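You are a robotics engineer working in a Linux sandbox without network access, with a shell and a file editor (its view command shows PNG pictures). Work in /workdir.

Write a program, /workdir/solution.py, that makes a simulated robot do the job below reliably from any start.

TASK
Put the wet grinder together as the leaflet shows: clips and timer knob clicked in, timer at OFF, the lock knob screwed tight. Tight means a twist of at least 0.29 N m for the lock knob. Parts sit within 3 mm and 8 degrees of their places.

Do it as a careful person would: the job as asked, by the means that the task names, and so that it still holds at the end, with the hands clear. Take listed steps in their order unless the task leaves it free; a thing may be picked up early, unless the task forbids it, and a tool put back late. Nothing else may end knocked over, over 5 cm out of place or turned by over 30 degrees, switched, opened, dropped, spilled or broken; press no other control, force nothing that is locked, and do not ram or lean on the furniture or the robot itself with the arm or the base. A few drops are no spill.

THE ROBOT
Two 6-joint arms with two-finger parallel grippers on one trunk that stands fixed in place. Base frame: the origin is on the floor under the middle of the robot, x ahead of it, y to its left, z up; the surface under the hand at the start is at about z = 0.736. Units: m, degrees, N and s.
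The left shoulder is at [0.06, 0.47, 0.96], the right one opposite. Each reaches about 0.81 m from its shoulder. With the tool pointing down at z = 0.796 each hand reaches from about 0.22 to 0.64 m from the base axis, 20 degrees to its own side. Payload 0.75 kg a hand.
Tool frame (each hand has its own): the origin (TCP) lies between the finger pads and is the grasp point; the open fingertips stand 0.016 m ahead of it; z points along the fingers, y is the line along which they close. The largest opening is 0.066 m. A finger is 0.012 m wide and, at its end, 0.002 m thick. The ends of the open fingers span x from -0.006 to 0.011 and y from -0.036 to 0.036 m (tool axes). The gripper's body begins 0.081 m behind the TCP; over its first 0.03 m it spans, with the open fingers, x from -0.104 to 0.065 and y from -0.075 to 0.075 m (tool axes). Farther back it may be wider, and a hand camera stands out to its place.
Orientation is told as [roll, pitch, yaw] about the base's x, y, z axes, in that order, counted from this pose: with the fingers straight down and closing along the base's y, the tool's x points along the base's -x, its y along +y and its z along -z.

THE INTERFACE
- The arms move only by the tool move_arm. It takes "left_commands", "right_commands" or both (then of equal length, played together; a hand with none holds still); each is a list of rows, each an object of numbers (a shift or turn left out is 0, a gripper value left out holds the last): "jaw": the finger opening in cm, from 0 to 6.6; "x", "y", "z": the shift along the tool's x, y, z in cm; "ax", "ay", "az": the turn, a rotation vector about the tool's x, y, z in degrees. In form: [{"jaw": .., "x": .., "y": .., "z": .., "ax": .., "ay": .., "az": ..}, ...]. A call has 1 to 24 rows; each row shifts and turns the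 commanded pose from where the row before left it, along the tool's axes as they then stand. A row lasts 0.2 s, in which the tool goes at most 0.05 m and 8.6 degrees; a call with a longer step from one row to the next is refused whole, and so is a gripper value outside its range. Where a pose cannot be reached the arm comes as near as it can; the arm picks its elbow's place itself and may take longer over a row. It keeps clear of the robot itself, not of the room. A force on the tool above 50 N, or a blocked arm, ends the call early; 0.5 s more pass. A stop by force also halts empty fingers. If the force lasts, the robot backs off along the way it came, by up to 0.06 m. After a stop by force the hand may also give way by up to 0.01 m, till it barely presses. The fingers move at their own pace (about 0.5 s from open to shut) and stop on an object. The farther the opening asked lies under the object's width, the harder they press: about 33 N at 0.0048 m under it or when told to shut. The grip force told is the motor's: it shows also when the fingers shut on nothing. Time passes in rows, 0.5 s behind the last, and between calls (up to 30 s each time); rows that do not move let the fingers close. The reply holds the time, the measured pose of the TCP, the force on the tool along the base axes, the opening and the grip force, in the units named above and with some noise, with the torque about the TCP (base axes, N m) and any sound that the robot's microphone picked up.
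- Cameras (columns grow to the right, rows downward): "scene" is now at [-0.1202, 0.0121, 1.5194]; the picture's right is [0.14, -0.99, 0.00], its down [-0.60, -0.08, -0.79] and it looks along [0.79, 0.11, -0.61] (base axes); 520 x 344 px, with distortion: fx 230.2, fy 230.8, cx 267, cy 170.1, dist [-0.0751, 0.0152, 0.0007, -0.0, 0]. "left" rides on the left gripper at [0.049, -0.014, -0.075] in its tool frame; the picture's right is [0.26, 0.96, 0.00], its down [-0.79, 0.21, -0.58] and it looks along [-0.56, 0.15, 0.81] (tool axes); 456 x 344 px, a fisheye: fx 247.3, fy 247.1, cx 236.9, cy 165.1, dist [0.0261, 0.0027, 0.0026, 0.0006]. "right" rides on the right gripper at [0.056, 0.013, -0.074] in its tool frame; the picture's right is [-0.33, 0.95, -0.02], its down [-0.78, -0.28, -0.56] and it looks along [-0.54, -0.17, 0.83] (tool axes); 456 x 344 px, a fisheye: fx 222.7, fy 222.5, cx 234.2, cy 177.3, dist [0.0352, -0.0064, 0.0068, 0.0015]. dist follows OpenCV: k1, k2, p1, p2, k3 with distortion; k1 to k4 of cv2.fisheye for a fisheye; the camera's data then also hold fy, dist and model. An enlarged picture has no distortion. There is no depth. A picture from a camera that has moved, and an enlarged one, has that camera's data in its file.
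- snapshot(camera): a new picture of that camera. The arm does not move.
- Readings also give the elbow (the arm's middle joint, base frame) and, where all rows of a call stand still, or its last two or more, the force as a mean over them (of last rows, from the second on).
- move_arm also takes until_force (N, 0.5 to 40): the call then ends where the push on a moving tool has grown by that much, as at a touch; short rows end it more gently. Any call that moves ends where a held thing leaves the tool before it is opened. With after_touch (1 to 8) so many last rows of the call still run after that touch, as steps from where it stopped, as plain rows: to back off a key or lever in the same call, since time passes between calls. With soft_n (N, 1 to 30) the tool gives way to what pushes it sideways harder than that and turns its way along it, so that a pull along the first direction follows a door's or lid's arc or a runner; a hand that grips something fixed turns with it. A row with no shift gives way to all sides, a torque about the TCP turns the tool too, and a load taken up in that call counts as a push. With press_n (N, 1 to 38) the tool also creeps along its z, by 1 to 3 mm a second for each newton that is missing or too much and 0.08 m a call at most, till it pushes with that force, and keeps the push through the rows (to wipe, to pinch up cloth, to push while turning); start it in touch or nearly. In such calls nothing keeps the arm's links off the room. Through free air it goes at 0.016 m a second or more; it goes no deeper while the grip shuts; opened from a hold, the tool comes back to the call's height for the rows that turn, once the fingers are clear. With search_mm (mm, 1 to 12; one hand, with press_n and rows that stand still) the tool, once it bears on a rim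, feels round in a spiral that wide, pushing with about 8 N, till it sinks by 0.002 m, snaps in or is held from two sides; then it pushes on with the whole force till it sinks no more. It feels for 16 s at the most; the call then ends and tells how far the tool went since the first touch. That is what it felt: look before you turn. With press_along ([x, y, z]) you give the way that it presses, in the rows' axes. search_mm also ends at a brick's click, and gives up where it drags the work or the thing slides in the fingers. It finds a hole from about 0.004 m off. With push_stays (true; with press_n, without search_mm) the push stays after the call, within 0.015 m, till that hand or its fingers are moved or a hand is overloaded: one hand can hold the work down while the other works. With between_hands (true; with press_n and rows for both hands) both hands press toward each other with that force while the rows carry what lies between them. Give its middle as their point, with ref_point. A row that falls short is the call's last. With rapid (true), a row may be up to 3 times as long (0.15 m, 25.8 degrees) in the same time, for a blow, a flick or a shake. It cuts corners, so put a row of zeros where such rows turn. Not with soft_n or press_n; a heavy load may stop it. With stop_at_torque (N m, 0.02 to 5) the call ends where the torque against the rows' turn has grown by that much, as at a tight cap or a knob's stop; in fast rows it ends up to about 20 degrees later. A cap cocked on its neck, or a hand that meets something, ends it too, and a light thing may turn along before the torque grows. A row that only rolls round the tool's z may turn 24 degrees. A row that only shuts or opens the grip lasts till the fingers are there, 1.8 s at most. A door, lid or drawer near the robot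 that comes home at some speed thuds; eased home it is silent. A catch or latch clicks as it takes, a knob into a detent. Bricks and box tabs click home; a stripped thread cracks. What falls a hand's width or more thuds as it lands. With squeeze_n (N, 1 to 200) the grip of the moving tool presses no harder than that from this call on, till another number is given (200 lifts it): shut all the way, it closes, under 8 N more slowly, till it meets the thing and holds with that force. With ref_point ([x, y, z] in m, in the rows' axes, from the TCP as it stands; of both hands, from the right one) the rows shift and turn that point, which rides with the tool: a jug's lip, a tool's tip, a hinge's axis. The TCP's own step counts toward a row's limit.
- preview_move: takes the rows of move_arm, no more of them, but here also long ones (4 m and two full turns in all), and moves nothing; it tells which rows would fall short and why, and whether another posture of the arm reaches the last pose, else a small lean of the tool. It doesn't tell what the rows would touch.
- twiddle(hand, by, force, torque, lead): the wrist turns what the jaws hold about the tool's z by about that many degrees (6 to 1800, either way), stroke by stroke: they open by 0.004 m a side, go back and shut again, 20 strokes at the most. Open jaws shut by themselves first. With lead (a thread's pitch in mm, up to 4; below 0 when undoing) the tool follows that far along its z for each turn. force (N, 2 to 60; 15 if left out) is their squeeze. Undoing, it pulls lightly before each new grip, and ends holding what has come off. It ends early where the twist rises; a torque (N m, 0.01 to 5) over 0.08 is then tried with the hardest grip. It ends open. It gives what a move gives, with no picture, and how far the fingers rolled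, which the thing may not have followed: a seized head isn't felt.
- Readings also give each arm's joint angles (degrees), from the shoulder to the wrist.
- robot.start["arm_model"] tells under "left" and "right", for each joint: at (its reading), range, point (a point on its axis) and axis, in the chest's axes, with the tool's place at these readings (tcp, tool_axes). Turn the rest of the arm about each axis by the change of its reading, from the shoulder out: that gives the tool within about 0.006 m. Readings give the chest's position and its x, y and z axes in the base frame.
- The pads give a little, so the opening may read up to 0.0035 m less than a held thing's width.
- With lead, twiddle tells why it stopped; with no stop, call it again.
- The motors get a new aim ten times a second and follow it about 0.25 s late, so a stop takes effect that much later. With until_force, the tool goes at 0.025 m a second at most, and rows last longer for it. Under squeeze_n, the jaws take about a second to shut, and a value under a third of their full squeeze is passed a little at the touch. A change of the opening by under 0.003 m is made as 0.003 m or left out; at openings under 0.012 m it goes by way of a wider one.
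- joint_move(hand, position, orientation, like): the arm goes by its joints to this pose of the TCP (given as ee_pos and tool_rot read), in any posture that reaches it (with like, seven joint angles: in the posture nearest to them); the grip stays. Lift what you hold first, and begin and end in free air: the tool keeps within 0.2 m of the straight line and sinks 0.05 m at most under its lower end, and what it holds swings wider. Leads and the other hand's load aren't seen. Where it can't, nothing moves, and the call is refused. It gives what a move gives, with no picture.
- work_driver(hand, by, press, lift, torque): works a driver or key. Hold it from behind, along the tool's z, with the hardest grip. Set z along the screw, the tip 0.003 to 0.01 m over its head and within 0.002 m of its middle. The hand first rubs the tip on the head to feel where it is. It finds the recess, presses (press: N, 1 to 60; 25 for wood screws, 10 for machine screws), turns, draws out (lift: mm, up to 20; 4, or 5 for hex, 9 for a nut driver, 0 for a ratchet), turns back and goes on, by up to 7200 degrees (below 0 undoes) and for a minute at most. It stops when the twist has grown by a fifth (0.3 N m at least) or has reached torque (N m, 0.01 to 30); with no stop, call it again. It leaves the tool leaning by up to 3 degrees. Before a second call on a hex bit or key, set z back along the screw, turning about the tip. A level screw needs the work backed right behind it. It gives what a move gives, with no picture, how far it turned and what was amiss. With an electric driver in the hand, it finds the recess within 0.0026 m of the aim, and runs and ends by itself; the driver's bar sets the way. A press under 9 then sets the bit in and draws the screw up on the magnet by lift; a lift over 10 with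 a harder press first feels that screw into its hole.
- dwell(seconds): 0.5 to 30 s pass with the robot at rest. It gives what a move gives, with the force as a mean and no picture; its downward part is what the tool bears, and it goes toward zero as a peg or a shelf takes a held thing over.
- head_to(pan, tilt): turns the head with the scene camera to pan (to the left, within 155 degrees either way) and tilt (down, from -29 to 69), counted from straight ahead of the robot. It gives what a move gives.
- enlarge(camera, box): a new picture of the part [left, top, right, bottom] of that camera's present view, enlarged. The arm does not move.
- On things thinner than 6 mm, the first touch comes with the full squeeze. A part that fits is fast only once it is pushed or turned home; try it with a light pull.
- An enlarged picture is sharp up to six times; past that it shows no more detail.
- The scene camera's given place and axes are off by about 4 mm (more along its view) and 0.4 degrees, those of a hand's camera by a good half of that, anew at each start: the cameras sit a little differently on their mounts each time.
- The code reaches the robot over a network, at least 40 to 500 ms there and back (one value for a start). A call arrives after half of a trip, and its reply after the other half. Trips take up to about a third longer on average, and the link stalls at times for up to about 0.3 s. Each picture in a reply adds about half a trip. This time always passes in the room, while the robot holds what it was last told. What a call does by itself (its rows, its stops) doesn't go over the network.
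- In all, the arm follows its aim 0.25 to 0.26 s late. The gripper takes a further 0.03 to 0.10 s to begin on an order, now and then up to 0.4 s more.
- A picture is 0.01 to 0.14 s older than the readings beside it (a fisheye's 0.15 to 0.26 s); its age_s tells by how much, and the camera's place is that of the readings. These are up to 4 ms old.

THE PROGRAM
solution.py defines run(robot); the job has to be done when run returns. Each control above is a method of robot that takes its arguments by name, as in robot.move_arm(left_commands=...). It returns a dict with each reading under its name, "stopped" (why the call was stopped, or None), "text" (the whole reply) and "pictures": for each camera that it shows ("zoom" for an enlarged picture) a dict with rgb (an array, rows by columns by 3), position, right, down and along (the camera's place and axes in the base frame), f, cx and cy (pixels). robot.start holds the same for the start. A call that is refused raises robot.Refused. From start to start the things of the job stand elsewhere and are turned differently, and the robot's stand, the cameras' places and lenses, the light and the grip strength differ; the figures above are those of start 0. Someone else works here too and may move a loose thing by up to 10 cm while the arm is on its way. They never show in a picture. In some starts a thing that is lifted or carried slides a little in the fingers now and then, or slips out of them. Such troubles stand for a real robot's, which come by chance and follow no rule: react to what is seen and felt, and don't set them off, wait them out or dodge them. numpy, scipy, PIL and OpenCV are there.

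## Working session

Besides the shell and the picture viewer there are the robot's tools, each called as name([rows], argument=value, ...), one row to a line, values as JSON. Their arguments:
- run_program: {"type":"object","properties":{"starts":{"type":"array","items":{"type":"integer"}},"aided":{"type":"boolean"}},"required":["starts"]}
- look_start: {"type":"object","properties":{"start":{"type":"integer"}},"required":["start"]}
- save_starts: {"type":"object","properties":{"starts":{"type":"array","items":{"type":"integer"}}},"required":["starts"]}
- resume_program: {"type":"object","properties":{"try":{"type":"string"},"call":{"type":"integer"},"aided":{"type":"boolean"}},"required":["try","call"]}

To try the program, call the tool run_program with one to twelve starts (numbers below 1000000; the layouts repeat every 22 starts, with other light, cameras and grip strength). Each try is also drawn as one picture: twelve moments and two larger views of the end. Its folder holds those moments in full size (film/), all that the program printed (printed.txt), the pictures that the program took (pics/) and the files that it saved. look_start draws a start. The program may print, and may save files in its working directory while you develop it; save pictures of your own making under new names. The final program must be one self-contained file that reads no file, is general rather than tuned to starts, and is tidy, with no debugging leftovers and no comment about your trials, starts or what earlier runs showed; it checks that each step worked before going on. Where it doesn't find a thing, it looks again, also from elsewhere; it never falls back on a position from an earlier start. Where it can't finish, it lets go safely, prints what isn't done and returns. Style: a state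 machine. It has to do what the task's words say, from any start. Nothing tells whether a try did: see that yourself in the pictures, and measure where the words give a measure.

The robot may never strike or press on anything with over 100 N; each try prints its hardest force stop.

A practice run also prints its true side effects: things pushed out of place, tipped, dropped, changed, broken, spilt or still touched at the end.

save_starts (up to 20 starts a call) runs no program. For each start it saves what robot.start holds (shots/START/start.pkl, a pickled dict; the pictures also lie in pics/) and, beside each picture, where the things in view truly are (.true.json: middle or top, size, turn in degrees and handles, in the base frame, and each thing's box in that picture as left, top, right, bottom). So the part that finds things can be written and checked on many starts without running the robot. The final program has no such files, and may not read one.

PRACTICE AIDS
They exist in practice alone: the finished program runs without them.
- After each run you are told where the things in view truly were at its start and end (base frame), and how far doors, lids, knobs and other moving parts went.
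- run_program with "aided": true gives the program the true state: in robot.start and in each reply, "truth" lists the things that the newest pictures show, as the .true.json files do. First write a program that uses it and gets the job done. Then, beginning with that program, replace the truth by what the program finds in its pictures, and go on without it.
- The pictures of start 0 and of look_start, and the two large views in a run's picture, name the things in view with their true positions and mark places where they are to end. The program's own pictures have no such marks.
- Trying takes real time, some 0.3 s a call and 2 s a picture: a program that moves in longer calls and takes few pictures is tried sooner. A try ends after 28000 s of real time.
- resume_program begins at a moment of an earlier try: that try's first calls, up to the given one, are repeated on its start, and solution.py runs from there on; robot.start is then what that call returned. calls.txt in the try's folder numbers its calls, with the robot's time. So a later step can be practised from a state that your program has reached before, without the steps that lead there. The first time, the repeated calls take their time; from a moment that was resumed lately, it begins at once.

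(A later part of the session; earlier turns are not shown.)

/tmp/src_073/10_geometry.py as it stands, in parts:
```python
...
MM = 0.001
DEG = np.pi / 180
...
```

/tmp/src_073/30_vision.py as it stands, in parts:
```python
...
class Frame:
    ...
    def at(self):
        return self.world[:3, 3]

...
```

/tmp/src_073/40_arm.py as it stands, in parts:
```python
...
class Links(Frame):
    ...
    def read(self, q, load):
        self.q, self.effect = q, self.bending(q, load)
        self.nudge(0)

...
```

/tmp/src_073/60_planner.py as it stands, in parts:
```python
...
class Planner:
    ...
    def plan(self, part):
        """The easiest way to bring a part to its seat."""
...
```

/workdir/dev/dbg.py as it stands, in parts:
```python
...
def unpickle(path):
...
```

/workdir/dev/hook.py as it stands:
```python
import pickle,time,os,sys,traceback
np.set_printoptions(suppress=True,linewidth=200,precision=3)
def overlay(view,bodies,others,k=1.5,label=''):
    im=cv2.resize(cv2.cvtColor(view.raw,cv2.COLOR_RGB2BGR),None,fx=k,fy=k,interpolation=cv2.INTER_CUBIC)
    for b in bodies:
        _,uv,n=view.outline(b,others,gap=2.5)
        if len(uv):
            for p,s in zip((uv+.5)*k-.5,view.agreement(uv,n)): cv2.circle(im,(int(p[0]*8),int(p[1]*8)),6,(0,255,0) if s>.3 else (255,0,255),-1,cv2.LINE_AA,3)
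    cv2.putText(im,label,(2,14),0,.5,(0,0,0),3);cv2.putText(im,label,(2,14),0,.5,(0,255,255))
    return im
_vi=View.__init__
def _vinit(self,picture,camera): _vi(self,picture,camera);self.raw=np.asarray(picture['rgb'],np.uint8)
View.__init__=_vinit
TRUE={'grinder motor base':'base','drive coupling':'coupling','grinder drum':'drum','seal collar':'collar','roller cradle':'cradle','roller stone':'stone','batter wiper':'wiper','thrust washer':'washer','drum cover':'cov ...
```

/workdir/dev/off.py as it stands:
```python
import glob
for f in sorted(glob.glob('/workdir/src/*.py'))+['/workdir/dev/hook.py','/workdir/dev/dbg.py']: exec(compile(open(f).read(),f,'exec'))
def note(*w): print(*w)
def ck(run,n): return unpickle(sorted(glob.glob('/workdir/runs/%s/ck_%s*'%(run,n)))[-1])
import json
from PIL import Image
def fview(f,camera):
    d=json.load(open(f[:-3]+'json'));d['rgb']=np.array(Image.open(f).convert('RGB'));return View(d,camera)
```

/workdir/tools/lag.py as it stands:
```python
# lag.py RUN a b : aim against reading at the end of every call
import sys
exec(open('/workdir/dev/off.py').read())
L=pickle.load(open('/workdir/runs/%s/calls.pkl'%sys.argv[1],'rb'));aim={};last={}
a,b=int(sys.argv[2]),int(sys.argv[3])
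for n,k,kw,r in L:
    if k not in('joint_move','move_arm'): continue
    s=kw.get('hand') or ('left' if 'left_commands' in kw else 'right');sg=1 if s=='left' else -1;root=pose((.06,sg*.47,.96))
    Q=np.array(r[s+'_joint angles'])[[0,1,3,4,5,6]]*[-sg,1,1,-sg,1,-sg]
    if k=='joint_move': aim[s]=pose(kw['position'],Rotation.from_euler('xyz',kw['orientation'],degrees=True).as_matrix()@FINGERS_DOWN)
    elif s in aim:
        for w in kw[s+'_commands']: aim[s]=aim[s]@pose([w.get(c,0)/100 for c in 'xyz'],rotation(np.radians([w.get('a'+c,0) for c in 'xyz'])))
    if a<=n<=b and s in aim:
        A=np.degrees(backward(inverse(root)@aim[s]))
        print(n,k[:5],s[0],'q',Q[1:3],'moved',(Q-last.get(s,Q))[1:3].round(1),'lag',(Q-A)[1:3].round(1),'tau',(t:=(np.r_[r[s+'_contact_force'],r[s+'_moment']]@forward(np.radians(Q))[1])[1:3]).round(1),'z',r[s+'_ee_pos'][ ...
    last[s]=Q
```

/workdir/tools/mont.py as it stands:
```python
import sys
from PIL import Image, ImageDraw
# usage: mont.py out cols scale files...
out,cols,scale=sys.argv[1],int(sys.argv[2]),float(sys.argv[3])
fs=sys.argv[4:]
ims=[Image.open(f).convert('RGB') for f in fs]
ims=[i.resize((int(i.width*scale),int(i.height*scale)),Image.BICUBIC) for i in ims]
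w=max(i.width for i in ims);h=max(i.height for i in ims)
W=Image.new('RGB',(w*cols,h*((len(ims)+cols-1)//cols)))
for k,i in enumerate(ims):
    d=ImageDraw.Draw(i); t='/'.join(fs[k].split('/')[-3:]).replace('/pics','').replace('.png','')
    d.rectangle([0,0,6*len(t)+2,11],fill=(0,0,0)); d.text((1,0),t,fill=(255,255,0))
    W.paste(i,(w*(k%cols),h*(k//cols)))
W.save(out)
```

```bash
cd /workdir && d=runs/073_start84; awk '$1>=131 && $1<=154' $d/log.txt | grep "  look" | cut -c1-100; python tools/lag.py 073_start84 134 153; python tools/mont.py /tmp/m.png 3 0.7 $d/v132.jpg $d/v136.jpg $(ls $d/v15[0-5].jpg) $d/v072.jpg; grep -n -A3 '"drum"' src/20_models.py | cut -c1-170; grep -n -A7 "def drum_shape\|def coupling_shape" src/20_models.py; grep -n "SHAFT\|BASE_TOP" src/20_models.py | head -5
```

```text
132 225s   look 2 base:0.88/193 
133 225s   look 2 base:0.32/72 drum:0.90/94 
135 230s   look 2 base:-0.01/52 drum:0.88/95 
136 230s   look 2 base:0.87/192 
136 230s   look 2 base:0.04/43 drum:0.88/95 
152 266s   look 12 base:0.18/164 drum:0.12/233 crad:-0.01/438 ston:0.00/111 ston:0.09/106 clip:-0.20
152 266s   look 12 base:0.02/216 drum:0.27/211 crad:-0.01/438 ston:-0.00/110 ston:-0.00/113 clip:-0.
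154 269s   look 13 base:0.06/180 drum:0.16/226 crad:-0.02/388 ston:0.12/98 ston:-0.03/113 clip:0.02/
154 269s   look 13 base:0.15/194 drum:0.18/273 crad:-0.02/387 ston:0.11/98 ston:-0.04/113 clip:0.01/
134 move_ l q [31.3 49.7] moved [ 0.3 -6. ] lag [ 1.4 -0.6] tau [1.4 0.9] z 1.0646 w 0.023 
137 move_ l q [31.6 49.5] moved [ 0.3 -0.2] lag [ 1.6 -0.7] tau [ 0.1 -0.6] z 1.0642 w 0.023 
138 move_ l q [31.6 49.5] moved [0. 0.] lag [ 1.4 -0.4] tau [ 0.4 -0.8] z 1.0626 w 0.023 
139 move_ l q [31.7 49.3] moved [ 0.1 -0.2] lag [ 1.4 -0.5] tau [ 0.8 -0.1] z 1.0628 w 0.023 
140 move_ l q [31.7 56.9] moved [0.  7.6] lag [ 1.5 -0.7] tau [ 0.7 -0.5] z 1.0213 w 0.023 
141 move_ l q [31.5 59.7] moved [-0.2  2.8] lag [ 0.9 -1.8] tau [-7.9 -9.2] z 1.012 w 0.0227 
142 move_ l q [29.1 67.5] moved [-2.4  7.8] lag [-5.  -2.6] tau [0.2 0.6] z 1.0094 w 0.0224 STOP
143 joint l q [29.1 67.4] moved [ 0.  -0.1] lag [3.5 0.9] tau [9.8 9.4] z 1.0096 w 0.0224 
144 move_ l q [31.1 60.6] moved [ 2.  -6.8] lag [1.4 0.9] tau [2.  1.5] z 1.0104 w 0.0224 
145 move_ l q [28.6 68.4] moved [-2.5  7.8] lag [-5.  -2.6] tau [1.5 2.8] z 1.0086 w 0.0224 STOP
146 joint l q [28.6 68.4] moved [0. 0.] lag [3.5 1. ] tau [10.   9.4] z 1.0087 w 0.0224 
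147 move_ l q [30.4 62. ] moved [ 1.8 -6.4] lag [1.3 1.2] tau [4.2 5.3] z 1.0088 w 0.0224 
148 move_ l q [28.1 69.6] moved [-2.3  7.6] lag [-5.1 -2.3] tau [0.7 1.4] z 1.0071 w 0.0224 STOP
149 joint l q [28.1 69.6] moved [0. 0.] lag [1.5 0. ] tau [-3.5 -6.3] z 1.0071 w 0.0224 
150 move_ l q [28.1 69.6] moved [0. 0.] lag [1.5 0. ] tau [-2.6 -5.8] z 1.0073 w 0.0314 
151 move_ l q [27.6 64.4] moved [-0.5 -5.2] lag [2.8 1. ] tau [6.3 4.6] z 1.0372 w 0.0314 
153 move_ l q [28.  57.8] moved [ 0.4 -6.6] lag [0.2 1. ] tau [3.8 7.6] z 1.0672 w 0.0314 
33:TOPS = {"base": BASE_TOP, "drum": DRUM_FLOOR, "cover": 9.0}  # the levels on parts at which other things can lie
34-ACROSS = rot_y(np.pi / 2)
35-ALLOWANCES = {"stone": pose((MM, 0, 0)),  # its axle has to pass the cradle's hub
36-              "clip": pose((-0.5 * MM, 0, 0)) @ about(0.012 * UP, rot_y(-3 * DEG))}  # it is to lean on its stone and not away
--
176:        Kind("drum", drum_shape(), "grey", turns(36), holds((0, 0, 41), 23.8, 40, 2.5, depth=10), "base",
177-             [place(0, 0, 93.3)], SHAFT_TIP - 93.3, mass=1.4),
178-        ring("collar", "blue", 11.5, 9.5, 141, 7.5),
179-        Kind("cradle", cradle_shape(), "white", turns(2),
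47:def drum_shape():
48-    return Shape(Round(0, DRUM_FLOOR, 93.7, bore=6.8), Round(DRUM_FLOOR, 86, 93.7, bore=90.9), 
49-                 Round(86, 88, 95.7, bore=90.9), Round(DRUM_FLOOR, 47.5, 11.9, bore=6.8))
50-
51-
52-def cradle_shape():
53-    solids = [box(-14.5, 14.5, -14.5, 14.5, 38, 43.5), Round(43.5, 63, 12.6, bore=6.2)]
54-    for s in (-1, 1):
29:BASE_TOP, SHAFT_TIP, BOARD = 81.8, 215.7, 10.0
30:SHAFT = np.outer(np.arange(SHAFT_TIP - 3, BASE_TOP, -8), UP) * MM
31:STUB = (-120.2, -63.4, BASE_TOP)
33:TOPS = {"base": BASE_TOP, "drum": DRUM_FLOOR, "cover": 9.0}  # the levels on parts at which other things can lie
40:    return Shape(cushion(-155.3, 112.3, 117.5, 41, [(57.5, 0), (78, 0), (79.9, 0.5), (81.3, 1.9), (BASE_TOP, 3.8)]),
```

View /tmp/m.png

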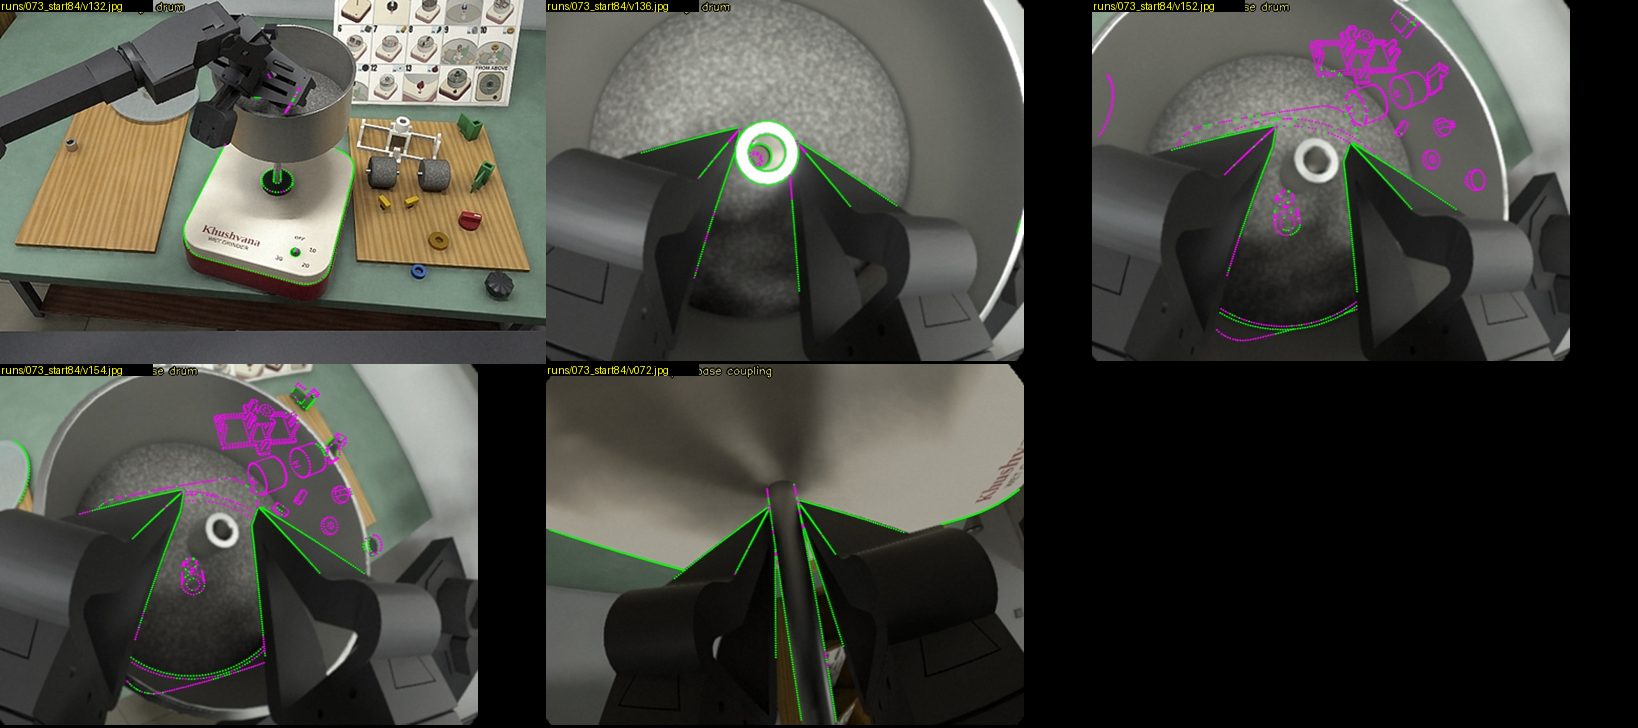

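```bash
cd /workdir && d=runs/073_start84; sed -n 40,45p src/20_models.py; ls $d/pics | awk -F_ '$1>=155 && $1<=162 || $1>=268 && $1<=296' | tr '\n' ' '; awk '$1>=262 && $1<=292' $d/log.txt | cut -c1-120
```

```text
    return Shape(cushion(-155.3, 112.3, 117.5, 41, [(57.5, 0), (78, 0), (79.9, 0.5), (81.3, 1.9), (BASE_TOP, 3.8)]),
                 cushion(-157.7, 114.7, 120, 43.5, [(0, 0), (55, 0)], drawn=False),
                 Round(BASE_TOP, 200, 5.6), Round(200, 202.6, 5.6, 3.5), Round(202.6, SHAFT_TIP - 1.2, 3.5),
                 Round(SHAFT_TIP - 1.2, SHAFT_TIP, 3.5, 2.5),
                 Round(0, 0.5, 7.3, at=STUB), Round(0.5, 8.3, 2.7, at=STUB), Round(8.3, 9.3, 2.7, 1.7, at=STUB))

160_zoom.json 160_zoom.png 161_left.json 161_left.png 268_zoom.json 268_zoom.png 269_zoom.json 269_zoom.png 273_left.json 273_left.png 274_zoom.json 274_zoom.png 275_zoom.json 275_zoom.png 276_zoom.json 276_zoom.png 277_zoom.json 277_zoom.png 279_left.json 279_left.png 280_zoom.json 280_zoom.png 281_zoom.json 281_zoom.png 282_zoom.json 282_zoom.png 283_zoom.json 283_zoom.png 286_left.json 286_left.png 287_zoom.json 287_zoom.png 288_zoom.json 288_zoom.png 289_zoom.json 289_zoom.png 291_left.json 291_left.png 292_zoom.json 292_zoom.png 293_zoom.json 293_zoom.png 266 385s   look 14 base:0.73/233 coll:0.11/46 crad:0.52/251 ston:0.40/80 clip:0.03/33 clip:-0.01/35 wash:0.02/46 time:-0
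267 385s   look 1 drum:0.18/560 
267 385s in seat drum 0.181 0.039 0.707
270 385s == choose drum cpu 63 mem 485
270 385s plan drum right 2.5 21.8 False 0.0
270 385s == pick drum cpu 63 mem 485
272 390s   look 6 base:0.73/114 drum:0.35/439 clip:-0.00/10 clip:0.06/17 wash:-0.08/27 
272 390s   look 6 base:0.74/104 drum:0.70/439 clip:0.00/0 clip:0.10/4 wash:0.00/0 
272 390s TROUBLE the drum lies another way
272 390s == recover drum cpu 65 mem 485
276 397s   look 2 base:0.84/251 
276 397s == choose drum cpu 65 mem 485
276 397s plan drum right 3.3 20.0 False 0.0
276 397s == pick drum cpu 65 mem 485
278 403s   look 3 base:0.71/47 drum:0.79/322 
280 404s   look 1 drum:0.78/388 
282 407s at grip [-0.1, -0.4, 1.7]
283 408s width 22.4 24.3
284 411s == carry drum cpu 66 mem 485
285 415s TROUBLE the right arm was stopped: stopped in row 9 (right hand): the held thing left the tool; the commanded p
285 415s == recover drum cpu 66 mem 485
285 415s TROUBLE the drum has slipped out of the fingers
285 415s == recover drum cpu 66 mem 485
290 423s   look 2 base:0.84/250 
290 423s == choose drum cpu 66 mem 485
290 423s == find drum cpu 66 mem 485
291 423s   look 2 base:0.84/250 
```

```bash
cd /workdir && d=runs/073_start84; python tools/mont.py /tmp/m.png 3 0.7 $(ls $d/v15[6-9].jpg $d/v160.jpg | head -2) $d/v276.jpg $d/v280.jpg $d/v290.jpg; python tools/lag.py 073_start84 154 158; grep -n SOUND $d/log.txt | head; echo; awk '$1>=88 && $1<=196' runs/073_start95/log.txt | grep -v "  look\|==" | cut -c1-120;  python tools/lag.py 073_start95 97 116
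```

```text
155 move_ l q [-13.8  97.7] moved [-41.8  39.9] lag [ 1.7 -0.1] tau [-0.3 -5.3] z 1.1005 w 0.0314 
156 move_ l q [-30.  115.2] moved [-16.2  17.5] lag [ 1.2 -0.4] tau [-0.1 -4.6] z 1.0758 w 0.0314 
157 joint l q [-30.  115.2] moved [0. 0.] lag [-0.1  0.6] tau [0.4 1.9] z 1.0762 w 0.0314 

93 186s align [-0.3, -4.2, 2.2, 2.6, 1.3, -1.1] [-0.7, 0.4, 1.5, -0.8, 0.8, -1.2]
96 193s align [0.8, 1.8, 2.4, 0.7, -0.5, -0.0] [-0.9, 0.5, 1.8, -1.0, 0.9, -1.5]
100 203s insert 0 [2.6, -3.4, 20.6] [5.2, -15.1, 15.8]
102 208s insert 1 [0.6, -2.1, 20.5] [4.4, -13.8, 16.9]
104 212s insert 2 [0.7, -0.9, 20.3] [4.4, -13.8, 17.7]
105 214s TROUBLE the drum does not go into its place
108 214s align [0.5, -2.4, 2.0, 0.1, -1.8, -0.2] [-2.3, 0.5, 0.8, -0.9, -1.0, -1.5]
110 220s insert 0 [1.7, -3.7, 20.6] [4.4, -14.5, 15.9]
112 224s insert 1 [-0.1, -3.1, 20.7] [4.0, -14.5, 16.2]
114 229s insert 2 [1.5, -0.0, 20.7] [4.1, -14.4, 15.4]
115 231s TROUBLE the drum does not go into its place
119 231s align [3.4, 1.3, 0.1, 0.6, -1.4, -0.2] [-2.6, 0.6, 0.5, -0.9, -2.9, -1.6]
121 237s insert 0 [1.2, -4.0, 20.8] [2.6, -13.3, 16.5]
123 241s insert 1 [-0.5, -3.1, 20.7] [3.2, -13.5, 14.8]
125 246s insert 2 [1.3, -0.9, 20.8] [3.2, -12.9, 16.4]
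126 248s TROUBLE the drum does not go into its place
129 248s align [-1.5, -2.5, 1.3, 0.0, -0.8, -0.2] [-2.7, 0.6, 0.7, -0.9, -3.5, -1.8]
131 254s insert 0 [1.4, -3.4, 20.3] [3.5, -14.0, 16.6]
133 258s insert 1 [-0.2, -1.6, 20.3] [1.0, -7.4, 13.2]
135 262s insert 2 [1.0, -1.2, 20.1] [2.2, -14.1, 15.8]
136 264s TROUBLE the drum does not go into its place
139 264s align [0.5, -1.3, 2.3, 0.2, 0.1, 0.1] [-2.8, 0.7, 0.8, -1.0, -3.3, -1.9]
142 273s insert 0 [2.0, -4.1, 18.7] [1.9, -13.3, 14.9]
144 277s insert 1 [0.7, -2.4, 19.0] [3.8, -13.5, 15.2]
146 282s insert 2 [0.8, -0.5, 19.1] [4.1, -13.1, 14.4]
147 284s TROUBLE the drum does not go into its place
150 284s align [3.1, -0.4, 0.8, -0.1, 0.2, -0.1] [-3.0, 0.6, 0.5, -0.9, -3.3, -1.9]
153 291s insert 0 [2.4, -3.8, 18.9] [3.3, -14.4, 15.3]
155 296s insert 1 [0.7, -2.7, 18.9] [3.9, -12.7, 15.6]
157 300s insert 2 [-0.4, -0.8, 18.9] [3.8, -14.5, 15.6]
158 302s TROUBLE the drum does not go into its place
168 330s plan drum left 2.2 20.9 False 0.0
174 341s at grip [-0.648, 0.697, 0.839]
175 342s width 21.1 22.9
184 376s align [-0.3, 0.2, -2.7, 1.5, 1.0, 1.3] [-1.6, 0.0, 1.2, 0.1, -0.1, -0.0]
187 385s insert 0 [2.4, -4.7, 21.0] [11.6, -16.2, 17.6]
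189 390s insert 1 [4.7, 1.5, -1.5] [2.4, 0.0, -5.5]
190 392s insert 0 [4.0, 2.6, -3.4] [-6.7, 11.2, -8.2]
191 395s insert 0 [3.5, 2.4, -3.4] [3.0, -0.2, -1.3]
194 398s seated drum True [-0.3, 1.2, 0.1, -0.0, -0.7, 0.3]
97 move_ l q [33.6 57.3] moved [-0.1 -0.2] lag [1.4 1.2] tau [ 1.8 -0.3] z 0.9984 w 0.0217 
98 move_ l q [33.6 57.6] moved [0.  0.3] lag [1.4 1.4] tau [4.7 4.7] z 0.9969 w 0.0217 
99 move_ l q [33.7 56.8] moved [ 0.1 -0.8] lag [1.5 0.7] tau [2.  0.2] z 1.0011 w 0.0217 
100 move_ l q [33.2 61.5] moved [-0.5  4.7] lag [-0.  -0.3] tau [-8.3 -8.3] z 0.9865 w 0.0211 
101 move_ l q [33.5 60. ] moved [ 0.3 -1.5] lag [1.5 1.2] tau [4.7 6.1] z 0.9873 w 0.0211 
102 move_ l q [32.6 62.5] moved [-0.9  2.5] lag [-0.2 -0.2] tau [-8.8 -8.4] z 0.9863 w 0.0211 
103 move_ l q [33.  60.8] moved [ 0.4 -1.7] lag [1.3 1.4] tau [5.2 6.6] z 0.9873 w 0.0211 
104 move_ l q [32.4 62.9] moved [-0.6  2.1] lag [-0.1 -0.3] tau [-9.3 -8.7] z 0.986 w 0.0211 
105 move_ l q [33.6 57.8] moved [ 1.2 -5.1] lag [1.4 2.2] tau [ 9.4 12.2] z 0.9971 w 0.0211 
109 move_ l q [33.7 58.3] moved [0.1 0.5] lag [1.6 1.2] tau [ 2.  -0.4] z 0.9963 w 0.0211 
110 move_ l q [33.1 62.5] moved [-0.6  4.2] lag [ 0.  -0.4] tau [-8.4 -8.2] z 0.9855 w 0.0211 
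111 move_ l q [32.7 61.6] moved [-0.4 -0.9] lag [4.6 1.5] tau [10.9  5.7] z 0.9895 w 0.0211 
112 move_ l q [32.4 63.6] moved [-0.3  2. ] lag [-0.1 -0.3] tau [-8.5 -8.4] z 0.9856 w 0.0211 
113 move_ l q [32.7 62.1] moved [ 0.3 -1.5] lag [1.4 1.3] tau [ 7.1 10.1] z 0.9864 w 0.0211 
114 move_ l q [32.1 64.2] moved [-0.6  2.1] lag [-0.  -0.4] tau [-8.1 -8.1] z 0.9854 w 0.0211 
115 move_ l q [33.1 59.1] moved [ 1.  -5.1] lag [1.4 1.8] tau [ 8.9 11.8] z 0.998 w 0.0211 
```

View /tmp/m.png

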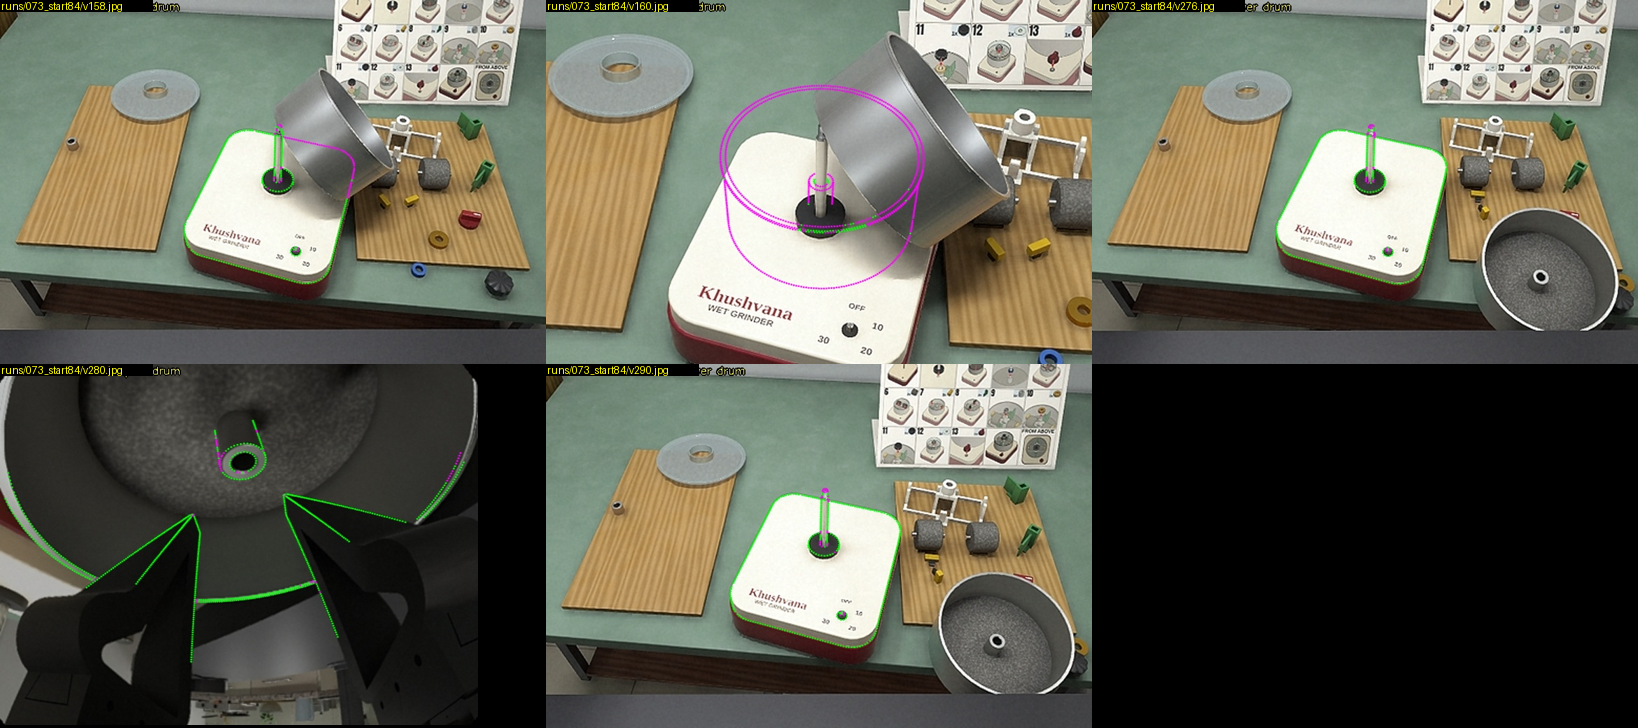

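```bash
cd /workdir && cat > /tmp/a.py <<'E'
exec(open('/workdir/dev/off.py').read())
import glob,sys
for run,hi in (('073_start84',150),('073_start95',100),('073_start85',130),('073_start87',100)):
    print(run)
    for f in sorted(glob.glob(f'/workdir/runs/{run}/ck_*')):
        n=int(f.split('ck_')[1][:3])
        if n>hi or n<5 or 'choose' in f or 'tick' in f or 'recover' in f or ('coupling' in f and 'pull' not in f and 'calib' not in f): continue
        J=unpickle(f);a=J.arms[0] if J.arm is None or 'drum' not in f else J.arm
        if 'pick_drum' in f: a=J.plan.arm
        print(f.split('ck_')[1][:22].ljust(22),a.side[0],'sc %.3f tab %.4f'%(J.belief.scale,J.scene.table.at[2]),'err',(a.links.errors/DEG).round(2),'hand-told',((a.hand.at-np.array(a.reply[a.side+'_ee_pos']))/MM).round(0))
E
python /tmp/a.py 2>&1 | cut -c1-190
```

```text
073_start84
010_calibrate_coupling l sc 1.024 tab 0.7431 err [0. 0. 0. 0. 0. 0. 0. 0. 0.] hand-told [0. 0. 0.]
028_pull_base_coupling l sc 1.017 tab 0.7522 err [-1.64 -0.16 -0.63  5.07 -0.98  1.3   0.03  0.12  0.1 ] hand-told [4. 8. 1.]
062_pull_base_coupling l sc 1.018 tab 0.7524 err [-1.56 -0.18 -0.64  5.06 -0.98  1.29  0.02  0.12  0.11] hand-told [5. 9. 1.]
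078_pull_base_coupling l sc 1.019 tab 0.7519 err [-1.57 -0.18 -0.62  5.04 -1.01  1.29  0.01  0.12  0.11] hand-told [5. 9. 1.]
094_pull_base_coupling l sc 1.020 tab 0.7517 err [-1.58 -0.19 -0.61  5.03 -1.02  1.29  0.01  0.12  0.12] hand-told [5. 9. 1.]
113_pi                 l sc 1.021 tab 0.7517 err [-1.59 -0.2  -0.58  5.03 -1.06  1.29  0.    0.12  0.11] hand-told [5. 9. 1.]
126_carry_drum.pkl     l sc 1.021 tab 0.7515 err [-1.61 -0.3  -0.44  5.01 -1.49  1.25  0.03  0.1   0.09] hand-told [  3. -16.   4.]
131_align_drum.pkl     l sc 1.021 tab 0.7515 err [-1.61 -0.3  -0.44  5.01 -1.49  1.25  0.03  0.1   0.09] hand-told [-2. -8.  0.]
139_insert_drum.pkl    l sc 1.020 tab 0.7524 err [-1.39 -0.81 -0.11  5.14 -1.42  1.4   0.22  0.28  0.24] hand-told [  2.  -3. -28.]
148_release_drum.pkl   l sc 1.020 tab 0.7524 err [-1.39 -0.81 -0.11  5.14 -1.42  1.4   0.22  0.28  0.24] hand-told [ -6.  -4. -29.]
073_start95
012_calibrate_coupling l sc 0.965 tab 0.7357 err [0. 0. 0. 0. 0. 0. 0. 0. 0.] hand-told [-0.  0.  0.]
030_pull_base_coupling l sc 0.964 tab 0.7343 err [-1.31  0.07  0.72  4.27 -1.75 -0.24  0.01 -0.01  0.03] hand-told [ 1.  8. -4.]
054_pull_base_coupling l sc 0.964 tab 0.7350 err [-1.32 -0.06  0.74  4.39 -2.   -0.24 -0.   -0.05 -0.01] hand-told [ -3.  -1. -13.]
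075_pi                 l sc 0.963 tab 0.7353 err [-1.3  -0.2   0.9   4.4  -2.06 -0.25  0.   -0.03 -0.  ] hand-told [ 1.  7. -4.]
086_carry_drum.pkl     l sc 0.964 tab 0.7353 err [-1.32 -0.19  0.88  4.4  -2.08 -0.25  0.   -0.04  0.03] hand-told [ 3. -8.  2.]
091_align_drum.pkl     l sc 0.964 tab 0.7353 err [-1.32 -0.19  0.88  4.4  -2.08 -0.25  0.   -0.04  0.03] hand-told [-3. -9.  5.]
099_insert_drum.pkl    l sc 0.963 tab 0.7356 err [-1.15 -0.34  1.13  4.46 -2.07 -0.11  0.01  0.07  0.3 ] hand-told [ 0. -3. -1.]
073_start85
013_calibrate_coupling l sc 1.023 tab 0.7417 err [0. 0. 0. 0. 0. 0. 0. 0. 0.] hand-told [ 0. -0.  0.]
031_pull_base_coupling l sc 1.020 tab 0.7414 err [ 1.27  0.22 -0.36 -3.26  2.56  1.61  0.1  -0.03 -0.03] hand-told [-10.  -3.   1.]
037_pull_base_coupling l sc 1.021 tab 0.7417 err [ 1.27  0.14 -0.28 -3.28  2.52  1.59  0.1  -0.03 -0.03] hand-told [-10.  -3.   1.]
056_pull_base_coupling l sc 1.022 tab 0.7418 err [ 1.31  0.07 -0.21 -3.3   2.48  1.57  0.11 -0.03 -0.05] hand-told [-10.  -3.   1.]
073_pi                 r sc 1.023 tab 0.7418 err [ 0.21 -0.2  -0.42  1.23 -0.25  0.74  0.    0.01  0.18] hand-told [-1.  2.  5.]
088_pi                 r sc 1.024 tab 0.7414 err [ 0.16 -0.12 -0.46  1.19 -0.25  0.73 -0.01  0.03  0.25] hand-told [1. 3. 2.]
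102_pi                 r sc 1.025 tab 0.7413 err [ 0.16 -0.12 -0.45  1.19 -0.26  0.73 -0.02  0.03  0.26] hand-told [1. 3. 2.]
117_pi                 r sc 1.025 tab 0.7412 err [ 0.16 -0.14 -0.44  1.19 -0.27  0.74 -0.02  0.03  0.26] hand-told [1. 3. 2.]
126_carry_drum.pkl     r sc 1.025 tab 0.7412 err [ 0.16 -0.14 -0.43  1.18 -0.27  0.74 -0.02  0.03  0.26] hand-told [-5.  1.  6.]
129_draw_near_drum.pkl r sc 1.026 tab 0.7412 err [ 0.16 -0.14 -0.41  1.19 -0.28  0.74 -0.02  0.03  0.26] hand-told [-5.  1.  6.]
073_start87
012_calibrate_coupling l sc 1.011 tab 0.7408 err [0. 0. 0. 0. 0. 0. 0. 0. 0.] hand-told [ 0. -0.  0.]
030_pull_base_coupling l sc 1.025 tab 0.7334 err [ 0.96 -0.01 -0.44 -2.46  2.85 -0.97 -0.05  0.03  0.09] hand-told [-8. -5.  1.]
046_pull_base_coupling l sc 1.026 tab 0.7330 err [ 0.99  0.   -0.41 -2.48  2.81 -0.97 -0.05  0.03  0.08] hand-told [-8. -4.  1.]
065_pi                 l sc 1.028 tab 0.7322 err [ 1.02 -0.07 -0.28 -2.51  2.71 -0.99 -0.05  0.02  0.06] hand-told [-8. -4.  0.]
075_carry_drum.pkl     l sc 1.028 tab 0.7323 err [ 1.09 -0.09 -0.28 -2.67  2.81 -0.92 -0.04  0.04  0.08] hand-told [-2. -0.  3.]
081_align_drum.pkl     l sc 1.028 tab 0.7323 err [ 1.09 -0.09 -0.28 -2.67  2.81 -0.92 -0.04  0.04  0.08] hand-told [ 0. 10. -0.]
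085_insert_drum.pkl    l sc 1.028 tab 0.7324 err [ 1.09 -0.1  -0.27 -2.66  2.8  -0.93 -0.04  0.04  0.08] hand-told [-0. 10.  0.]
088_release_drum.pkl   l sc 1.028 tab 0.7324 err [ 1.09 -0.1  -0.27 -2.66  2.8  -0.93 -0.04  0.04  0.08] hand-told [ 2. 10.  0.]
091_look_round_collar. l sc 1.028 tab 0.7324 err [ 1.05 -0.11 -0.26 -2.66  2.79 -0.95 -0.03  0.03  0.03] hand-told [ 1.  8. -2.]
096_pi                 l sc 1.028 tab 0.7324 err [ 1.04 -0.12 -0.25 -2.66  2.78 -0.95 -0.03  0.03  0.02] hand-told [-8. -4.  0.]
```

```bash
cd /workdir && sed -n '/^class Belief/,$p' src/30_vision.py
```

```text
class Belief:
    """One Gaussian over the size of the parts and the poses of all uncertain frames."""

    def __init__(self):
        self.scale = 1.0
        self.cov = np.array([[0.025 ** 2]])
        self.slots = {}

    def remember(self):
        return self.scale, self.cov.copy(), dict(self.slots), [(f, dict(vars(f))) for f in self.slots]

    def recall(self, memory):
        self.scale, self.cov, self.slots = memory[0], memory[1].copy(), dict(memory[2])
        for frame, values in memory[3]:
            vars(frame).update(values)

    def loosen(self, frame, deviations, keep=1.0):
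        """Adds uncertainty to a frame, keeping the given share of what it had."""
        if frame not in self.slots:
            self.slots[frame] = slice(len(self.cov), len(self.cov) + frame.size)
            self.cov = np.pad(self.cov, (0, frame.size))
        slot = self.slots[frame]
        self.cov[slot] *= keep
        self.cov[:, slot] *= keep
        self.cov[slot, slot] += np.diag(deviations ** 2)

    def put(self, frame, parent, T, deviations):
        """Gives a frame a new pose in a parent, unrelated to what was believed of it."""
        frame.parent, frame.T = parent, T
        self.loosen(frame, deviations, keep=0)
        self.nudge(np.zeros(len(self.cov)))

    def nudge(self, change):
        self.scale *= np.exp(change[0])
        for frame, slot in self.slots.items():
            frame.nudge(change[slot])
            if isinstance(frame, Part):
                frame.scale = self.scale

    def motion(self, frame, other):
        """How the unknowns shift, turn and grow a frame against another, in the world's axes."""
        motion = np.zeros((7, len(self.cov)))
        motion[6, 0] = isinstance(frame, Part)
        for sign, end in ((1, frame), (-1, other)):
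            for link in end.chain():
                if link in self.slots:
                    axes = link.parent.world[:3, :3] if link.parent else np.eye(3)
                    shift, turn = axes @ link.basis().reshape(2, 3, -1)
                    shift = shift + np.cross(turn.T, frame.at - link.at).T
                    motion[:6, self.slots[link]] += sign * np.vstack([shift, turn])
        return motion

    @staticmethod
    def flow(view, body, points, normals):
        """How far edge points move along their normals as the body shifts, turns and grows."""
        world = body.point(points)
        uv = view.project(world + 1e-5 * np.eye(4, 3)[:, None])
        pull = ((uv[:3] - uv[3]) * normals).sum(2).T / 1e-5
        return np.c_[pull, np.cross(world - body.at, pull), (pull * (world - body.at)).sum(1)]

    def sweep(self, view, bodies, others):
        """Tries the three most uncertain ways in which the outlines can move; gives the best change."""
        outlines = [(body, *view.outline(body, others)) for body in bodies]
        flow = np.vstack([self.flow(view, body, p, n) @ self.motion(body, view.camera) for body, p, _, n in outlines])
        if len(flow) < 8:
            return np.zeros(len(self.cov))
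        some = slice(None, None, len(flow) // 220 + 1)
        flow = flow[some] / np.sqrt(len(flow[some]))
        variances, modes = np.linalg.eigh(flow @ self.cov @ flow.T)
        sigmas = np.sqrt(np.abs(variances[-3:])) + 1e-6
        ways = self.cov @ flow.T @ modes[:, -3:] / sigmas ** 2
        step = max(1.5, np.prod(5 * sigmas + 2) ** (1 / 3) / 22)
        grid = np.stack(np.meshgrid(*[step * np.arange(-n, n + 1) for n in (2.7 * sigmas / step).round()]), -1).reshape(-1, 3)
        points, drift = [], []
        for body, p, _, _ in outlines:
            twist, arm = (self.motion(body, view.camera) @ ways).T, (body.point(p) - body.at)[:, None]
            points.append(body.point(p))
            drift.append(twist[:, :3] + np.cross(twist[:, 3:6], arm) + twist[:, 6:] * arm)
        uv = view.project(np.vstack(points)[some] + np.einsum("gk,nkd->gnd", grid, np.vstack(drift)[some]))
        normals = np.vstack([o[3] for o in outlines])[some]
        score = (view.agreement(uv, normals, round(step)) * view.shows(uv)).mean(1)
        return ways @ grid[np.argmax(score * np.exp(-0.015 * ((grid / sigmas) ** 2).sum(1)))]

    def fit(self, pairs, others, spans, start=None):
        """Updates the belief until, for each pair of view and body, the outline lies on the picture's edges."""
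        state = np.zeros(len(self.cov)) if start is None else start
        self.nudge(state)
        for span in spans:
            matches = [Match(view, body, others, span) for view, body in pairs]
            used = [(m, self.motion(m.body, m.view.camera), self.flow(m.view, m.body, m.points, m.normals))
                    for m in matches if m.count > 3]
            for _ in range(3):
                information, pull = np.zeros_like(self.cov), np.zeros_like(state)
                for match, motion, flow in used:
                    stiffness, force = match.evidence(flow)
                    information += motion.T @ stiffness @ motion
                    pull += force @ motion
                damping = np.eye(len(state)) + self.cov @ information
                change = np.linalg.solve(damping, self.cov @ (pull + information @ state)) - state
                self.nudge(change)
                state = state + change
        cov = np.linalg.solve(damping, self.cov)
        self.cov = (cov + cov.T) / 2
        return matches

    def observe(self, view, bodies, others, groups):
        """Fits the bodies that show in a picture, leaving out those that are not where they were believed to be.

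        The coarse search goes by the given groups of bodies, which move independently. Gives the matches by body.
        """
        shown = [body for body in bodies if len(view.outline(body, others)[0]) >= 10]
        if not shown:
            return {}
        memory = self.remember()
        groups = [[body for body in group if body in shown] for group in groups]
        start = sum(self.sweep(view, group, others) for group in list(filter(None, groups)) or [shown])
        matches = {m.body: m for m in self.fit([(view, body) for body in shown], others, (6, 4, 2.5, 2), start)}
        sound = [body for body in shown if matches[body].score > SEEN]
        if len(sound) < len(shown):
            self.recall(memory)
            if sound:
                matches.update({m.body: m for m in self.fit([(view, b) for b in sound], others, (6, 4, 2.5, 2), start)})
        return matches


SEEN = 0.27  # the share of an outline that must lie on edges
```

```bash
cd /workdir && python - <<'E'
import glob,re
for d in sorted(glob.glob('runs/0[5-7]*')):
    try: L=open(d+'/log.txt').read().splitlines()
    except Exception: continue
    st=None;out=[];looks=[];n=0
    for l in L:
        if '==' in l:
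            st=' '.join(l.split()[3:5])
            if st=='align drum': n+=1
        elif st=='insert drum' and ' insert ' in l: out.append(l.split('insert ')[1].split('] [')[0].replace(' ','')+']')
        elif st=='align drum' and n==1 and 'look' in l and 'drum' in l: looks+=re.findall(r'base:(\S+)',l) or ['-']
        elif l.split()[2:4]==['plan','drum']: pl=' '.join(l.split()[4:7])
    if out: print(d[5:],pl,looks,len(out),out[0],out[-1])
E
python tools/mont.py /tmp/m.png 3 0.8 runs/073_start84/v133.jpg runs/073_start95/v093.jpg runs/073_start95/v108.jpg runs/073_start95/v092.jpg runs/073_start95/v129.jpg runs/073_start95/v184.jpg
```

```text
056_start12 left 3.5 32.3 ['0.10/40'] 2 0[1.3,-0.2,-7.6] 0[1.1,-0.1,-1.2]
056_start13 left 6.4 20.1 ['-'] 4 0[1.0,-0.9,0.8] 2[3.6,-2.8,11.4]
056_start14 left 4.3 32.7 ['-0.18/31', '-0.12/33'] 2 0[0.6,0.6,-2.6] 0[1.7,-0.1,-1.2]
056_start15 left 0.241 12.6 ['-'] 2 0[-0.1,0.5,-3.4] 0[0.337,-0.267,-0.537]
056_start16 left 1.9 22.3 ['-'] 2 0[0.9,0.4,-6.3] 0[0.884,0.275,-0.654]
057_start17 left 1.2 17.5 ['-'] 2 0[0.7,1.1,-4.1] 0[1.3,-0.2,1.7]
057_start18 left 3.9 32.6 ['0.29/38', '0.30/44'] 7 0[1.3,-3.0,2.7] 1[2.3,2.3,-5.0]
057_start19 left 9.7 32.2 ['-'] 2 0[-0.1,-0.7,-7.8] 0[0.6,-0.5,-1.4]
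057_start20 left 2.5 34.8 ['0.05/59', '-0.06/61'] 2 0[1.4,0.6,-1.5] 0[1.1,0.6,-1.2]
057_start21 left 3.4 22.6 ['-'] 2 0[0.8,-0.5,-5.9] 0[1.9,-1.1,1.6]
058_start37 left 0.214 12.5 ['-'] 3 0[1.2,-0.5,-2.3] 0[0.7,-1.1,-0.8]
058_start40 left 1.8 25.2 ['-'] 3 0[1.4,-0.3,-6.0] 0[2.0,0.2,-1.1]
058_start42 left 2.3 34.6 ['-0.12/56', '0.07/66'] 3 0[-0.3,-0.5,-4.3] 0[0.1,-0.7,-1.9]
060_start46 left 2.0 35.2 ['0.11/26'] 4 0[1.5,-6.4,27.2] 0[-0.769,-0.671,0.695]
060_start47 left 0.508 17.4 ['-'] 3 0[1.4,1.2,-3.3] 0[2.5,0.3,0.9]
060_start52 left 0.281 9.9 ['-'] 3 0[0.4,-0.4,-10.5] 0[0.087,-0.077,0.687]
060_start59 left 0.226 12.5 ['-'] 3 0[1.0,-0.3,-3.6] 0[0.644,-0.038,0.678]
060_start64 left 3.1 34.7 ['0.20/46', '-0.10/42', '-0.14/38'] 3 0[0.7,0.0,-4.0] 0[0.9,0.1,-3.8]
065_start66 left 0.843 22.4 ['-'] 3 0[0.7,0.0,-6.2] 0[2.5,-2.6,3.9]
065_start67 left 2.4 22.6 ['-'] 3 0[1.7,-0.7,-1.0] 0[2.1,-0.9,0.8]
065_start70 left 1.8 22.8 ['-'] 3 0[0.0,-0.1,-5.2] 0[0.673,0.309,-0.83]
065_start71 left 0.209 15.0 ['-'] 3 0[-0.1,1.3,-5.2] 0[0.4,-0.0,1.1]
065_start72 left 1.5 20.0 ['-'] 3 0[1.0,1.4,-6.5] 0[1.6,0.3,0.2]
065_start73 left 2.2 34.8 ['0.37/33'] 3 0[0.3,-0.4,-5.9] 0[1.7,-1.1,3.0]
071_start75 left 3.3 27.7 ['-'] 3 0[2.1,0.3,-12.3] 0[2.4,-0.9,3.4]
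071_start76 left 7.6 32.6 ['-0.04/52', '-0.06/52'] 3 0[-0.8,-0.6,-9.2] 0[0.2,-1.2,1.0]
071_start77 left 5.3 34.6 ['-'] 3 0[0.4,-0.3,-2.2] 0[0.4,-0.9,-3.7]
071_start78 left 2.0 24.9 ['-'] 3 0[1.1,-0.2,-4.3] 0[2.0,-0.8,-1.9]
071_start79 left 6.5 32.4 ['-0.30/45', '-0.14/62'] 3 0[-0.1,0.5,-8.9] 0[0.9,0.1,-0.1]
071_start80 left 1.7 27.5 ['-'] 3 0[2.3,-0.1,-4.1] 0[1.7,-0.3,-0.4]
073_start82 left 2.2 22.5 ['-'] 3 0[0.8,-0.1,-6.8] 0[1.2,-0.9,-0.3]
073_start83 left 1.4 17.5 ['-'] 3 0[1.4,0.9,-5.3] 0[1.0,0.3,-1.9]
073_start84 right 2.9 24.6 ['0.32/72', '-0.01/52', '0.04/43'] 5 0[-0.3,-0.0,-4.9] 2[5.8,-7.6,79.7]
073_start87 left 2.6 24.9 ['-'] 3 0[0.2,0.5,-4.4] 0[1.6,0.2,1.6]
073_start95 left 2.2 20.9 ['0.28/55', '0.37/32'] 22 0[2.6,-3.4,20.6] 0[3.5,2.4,-3.4]
```

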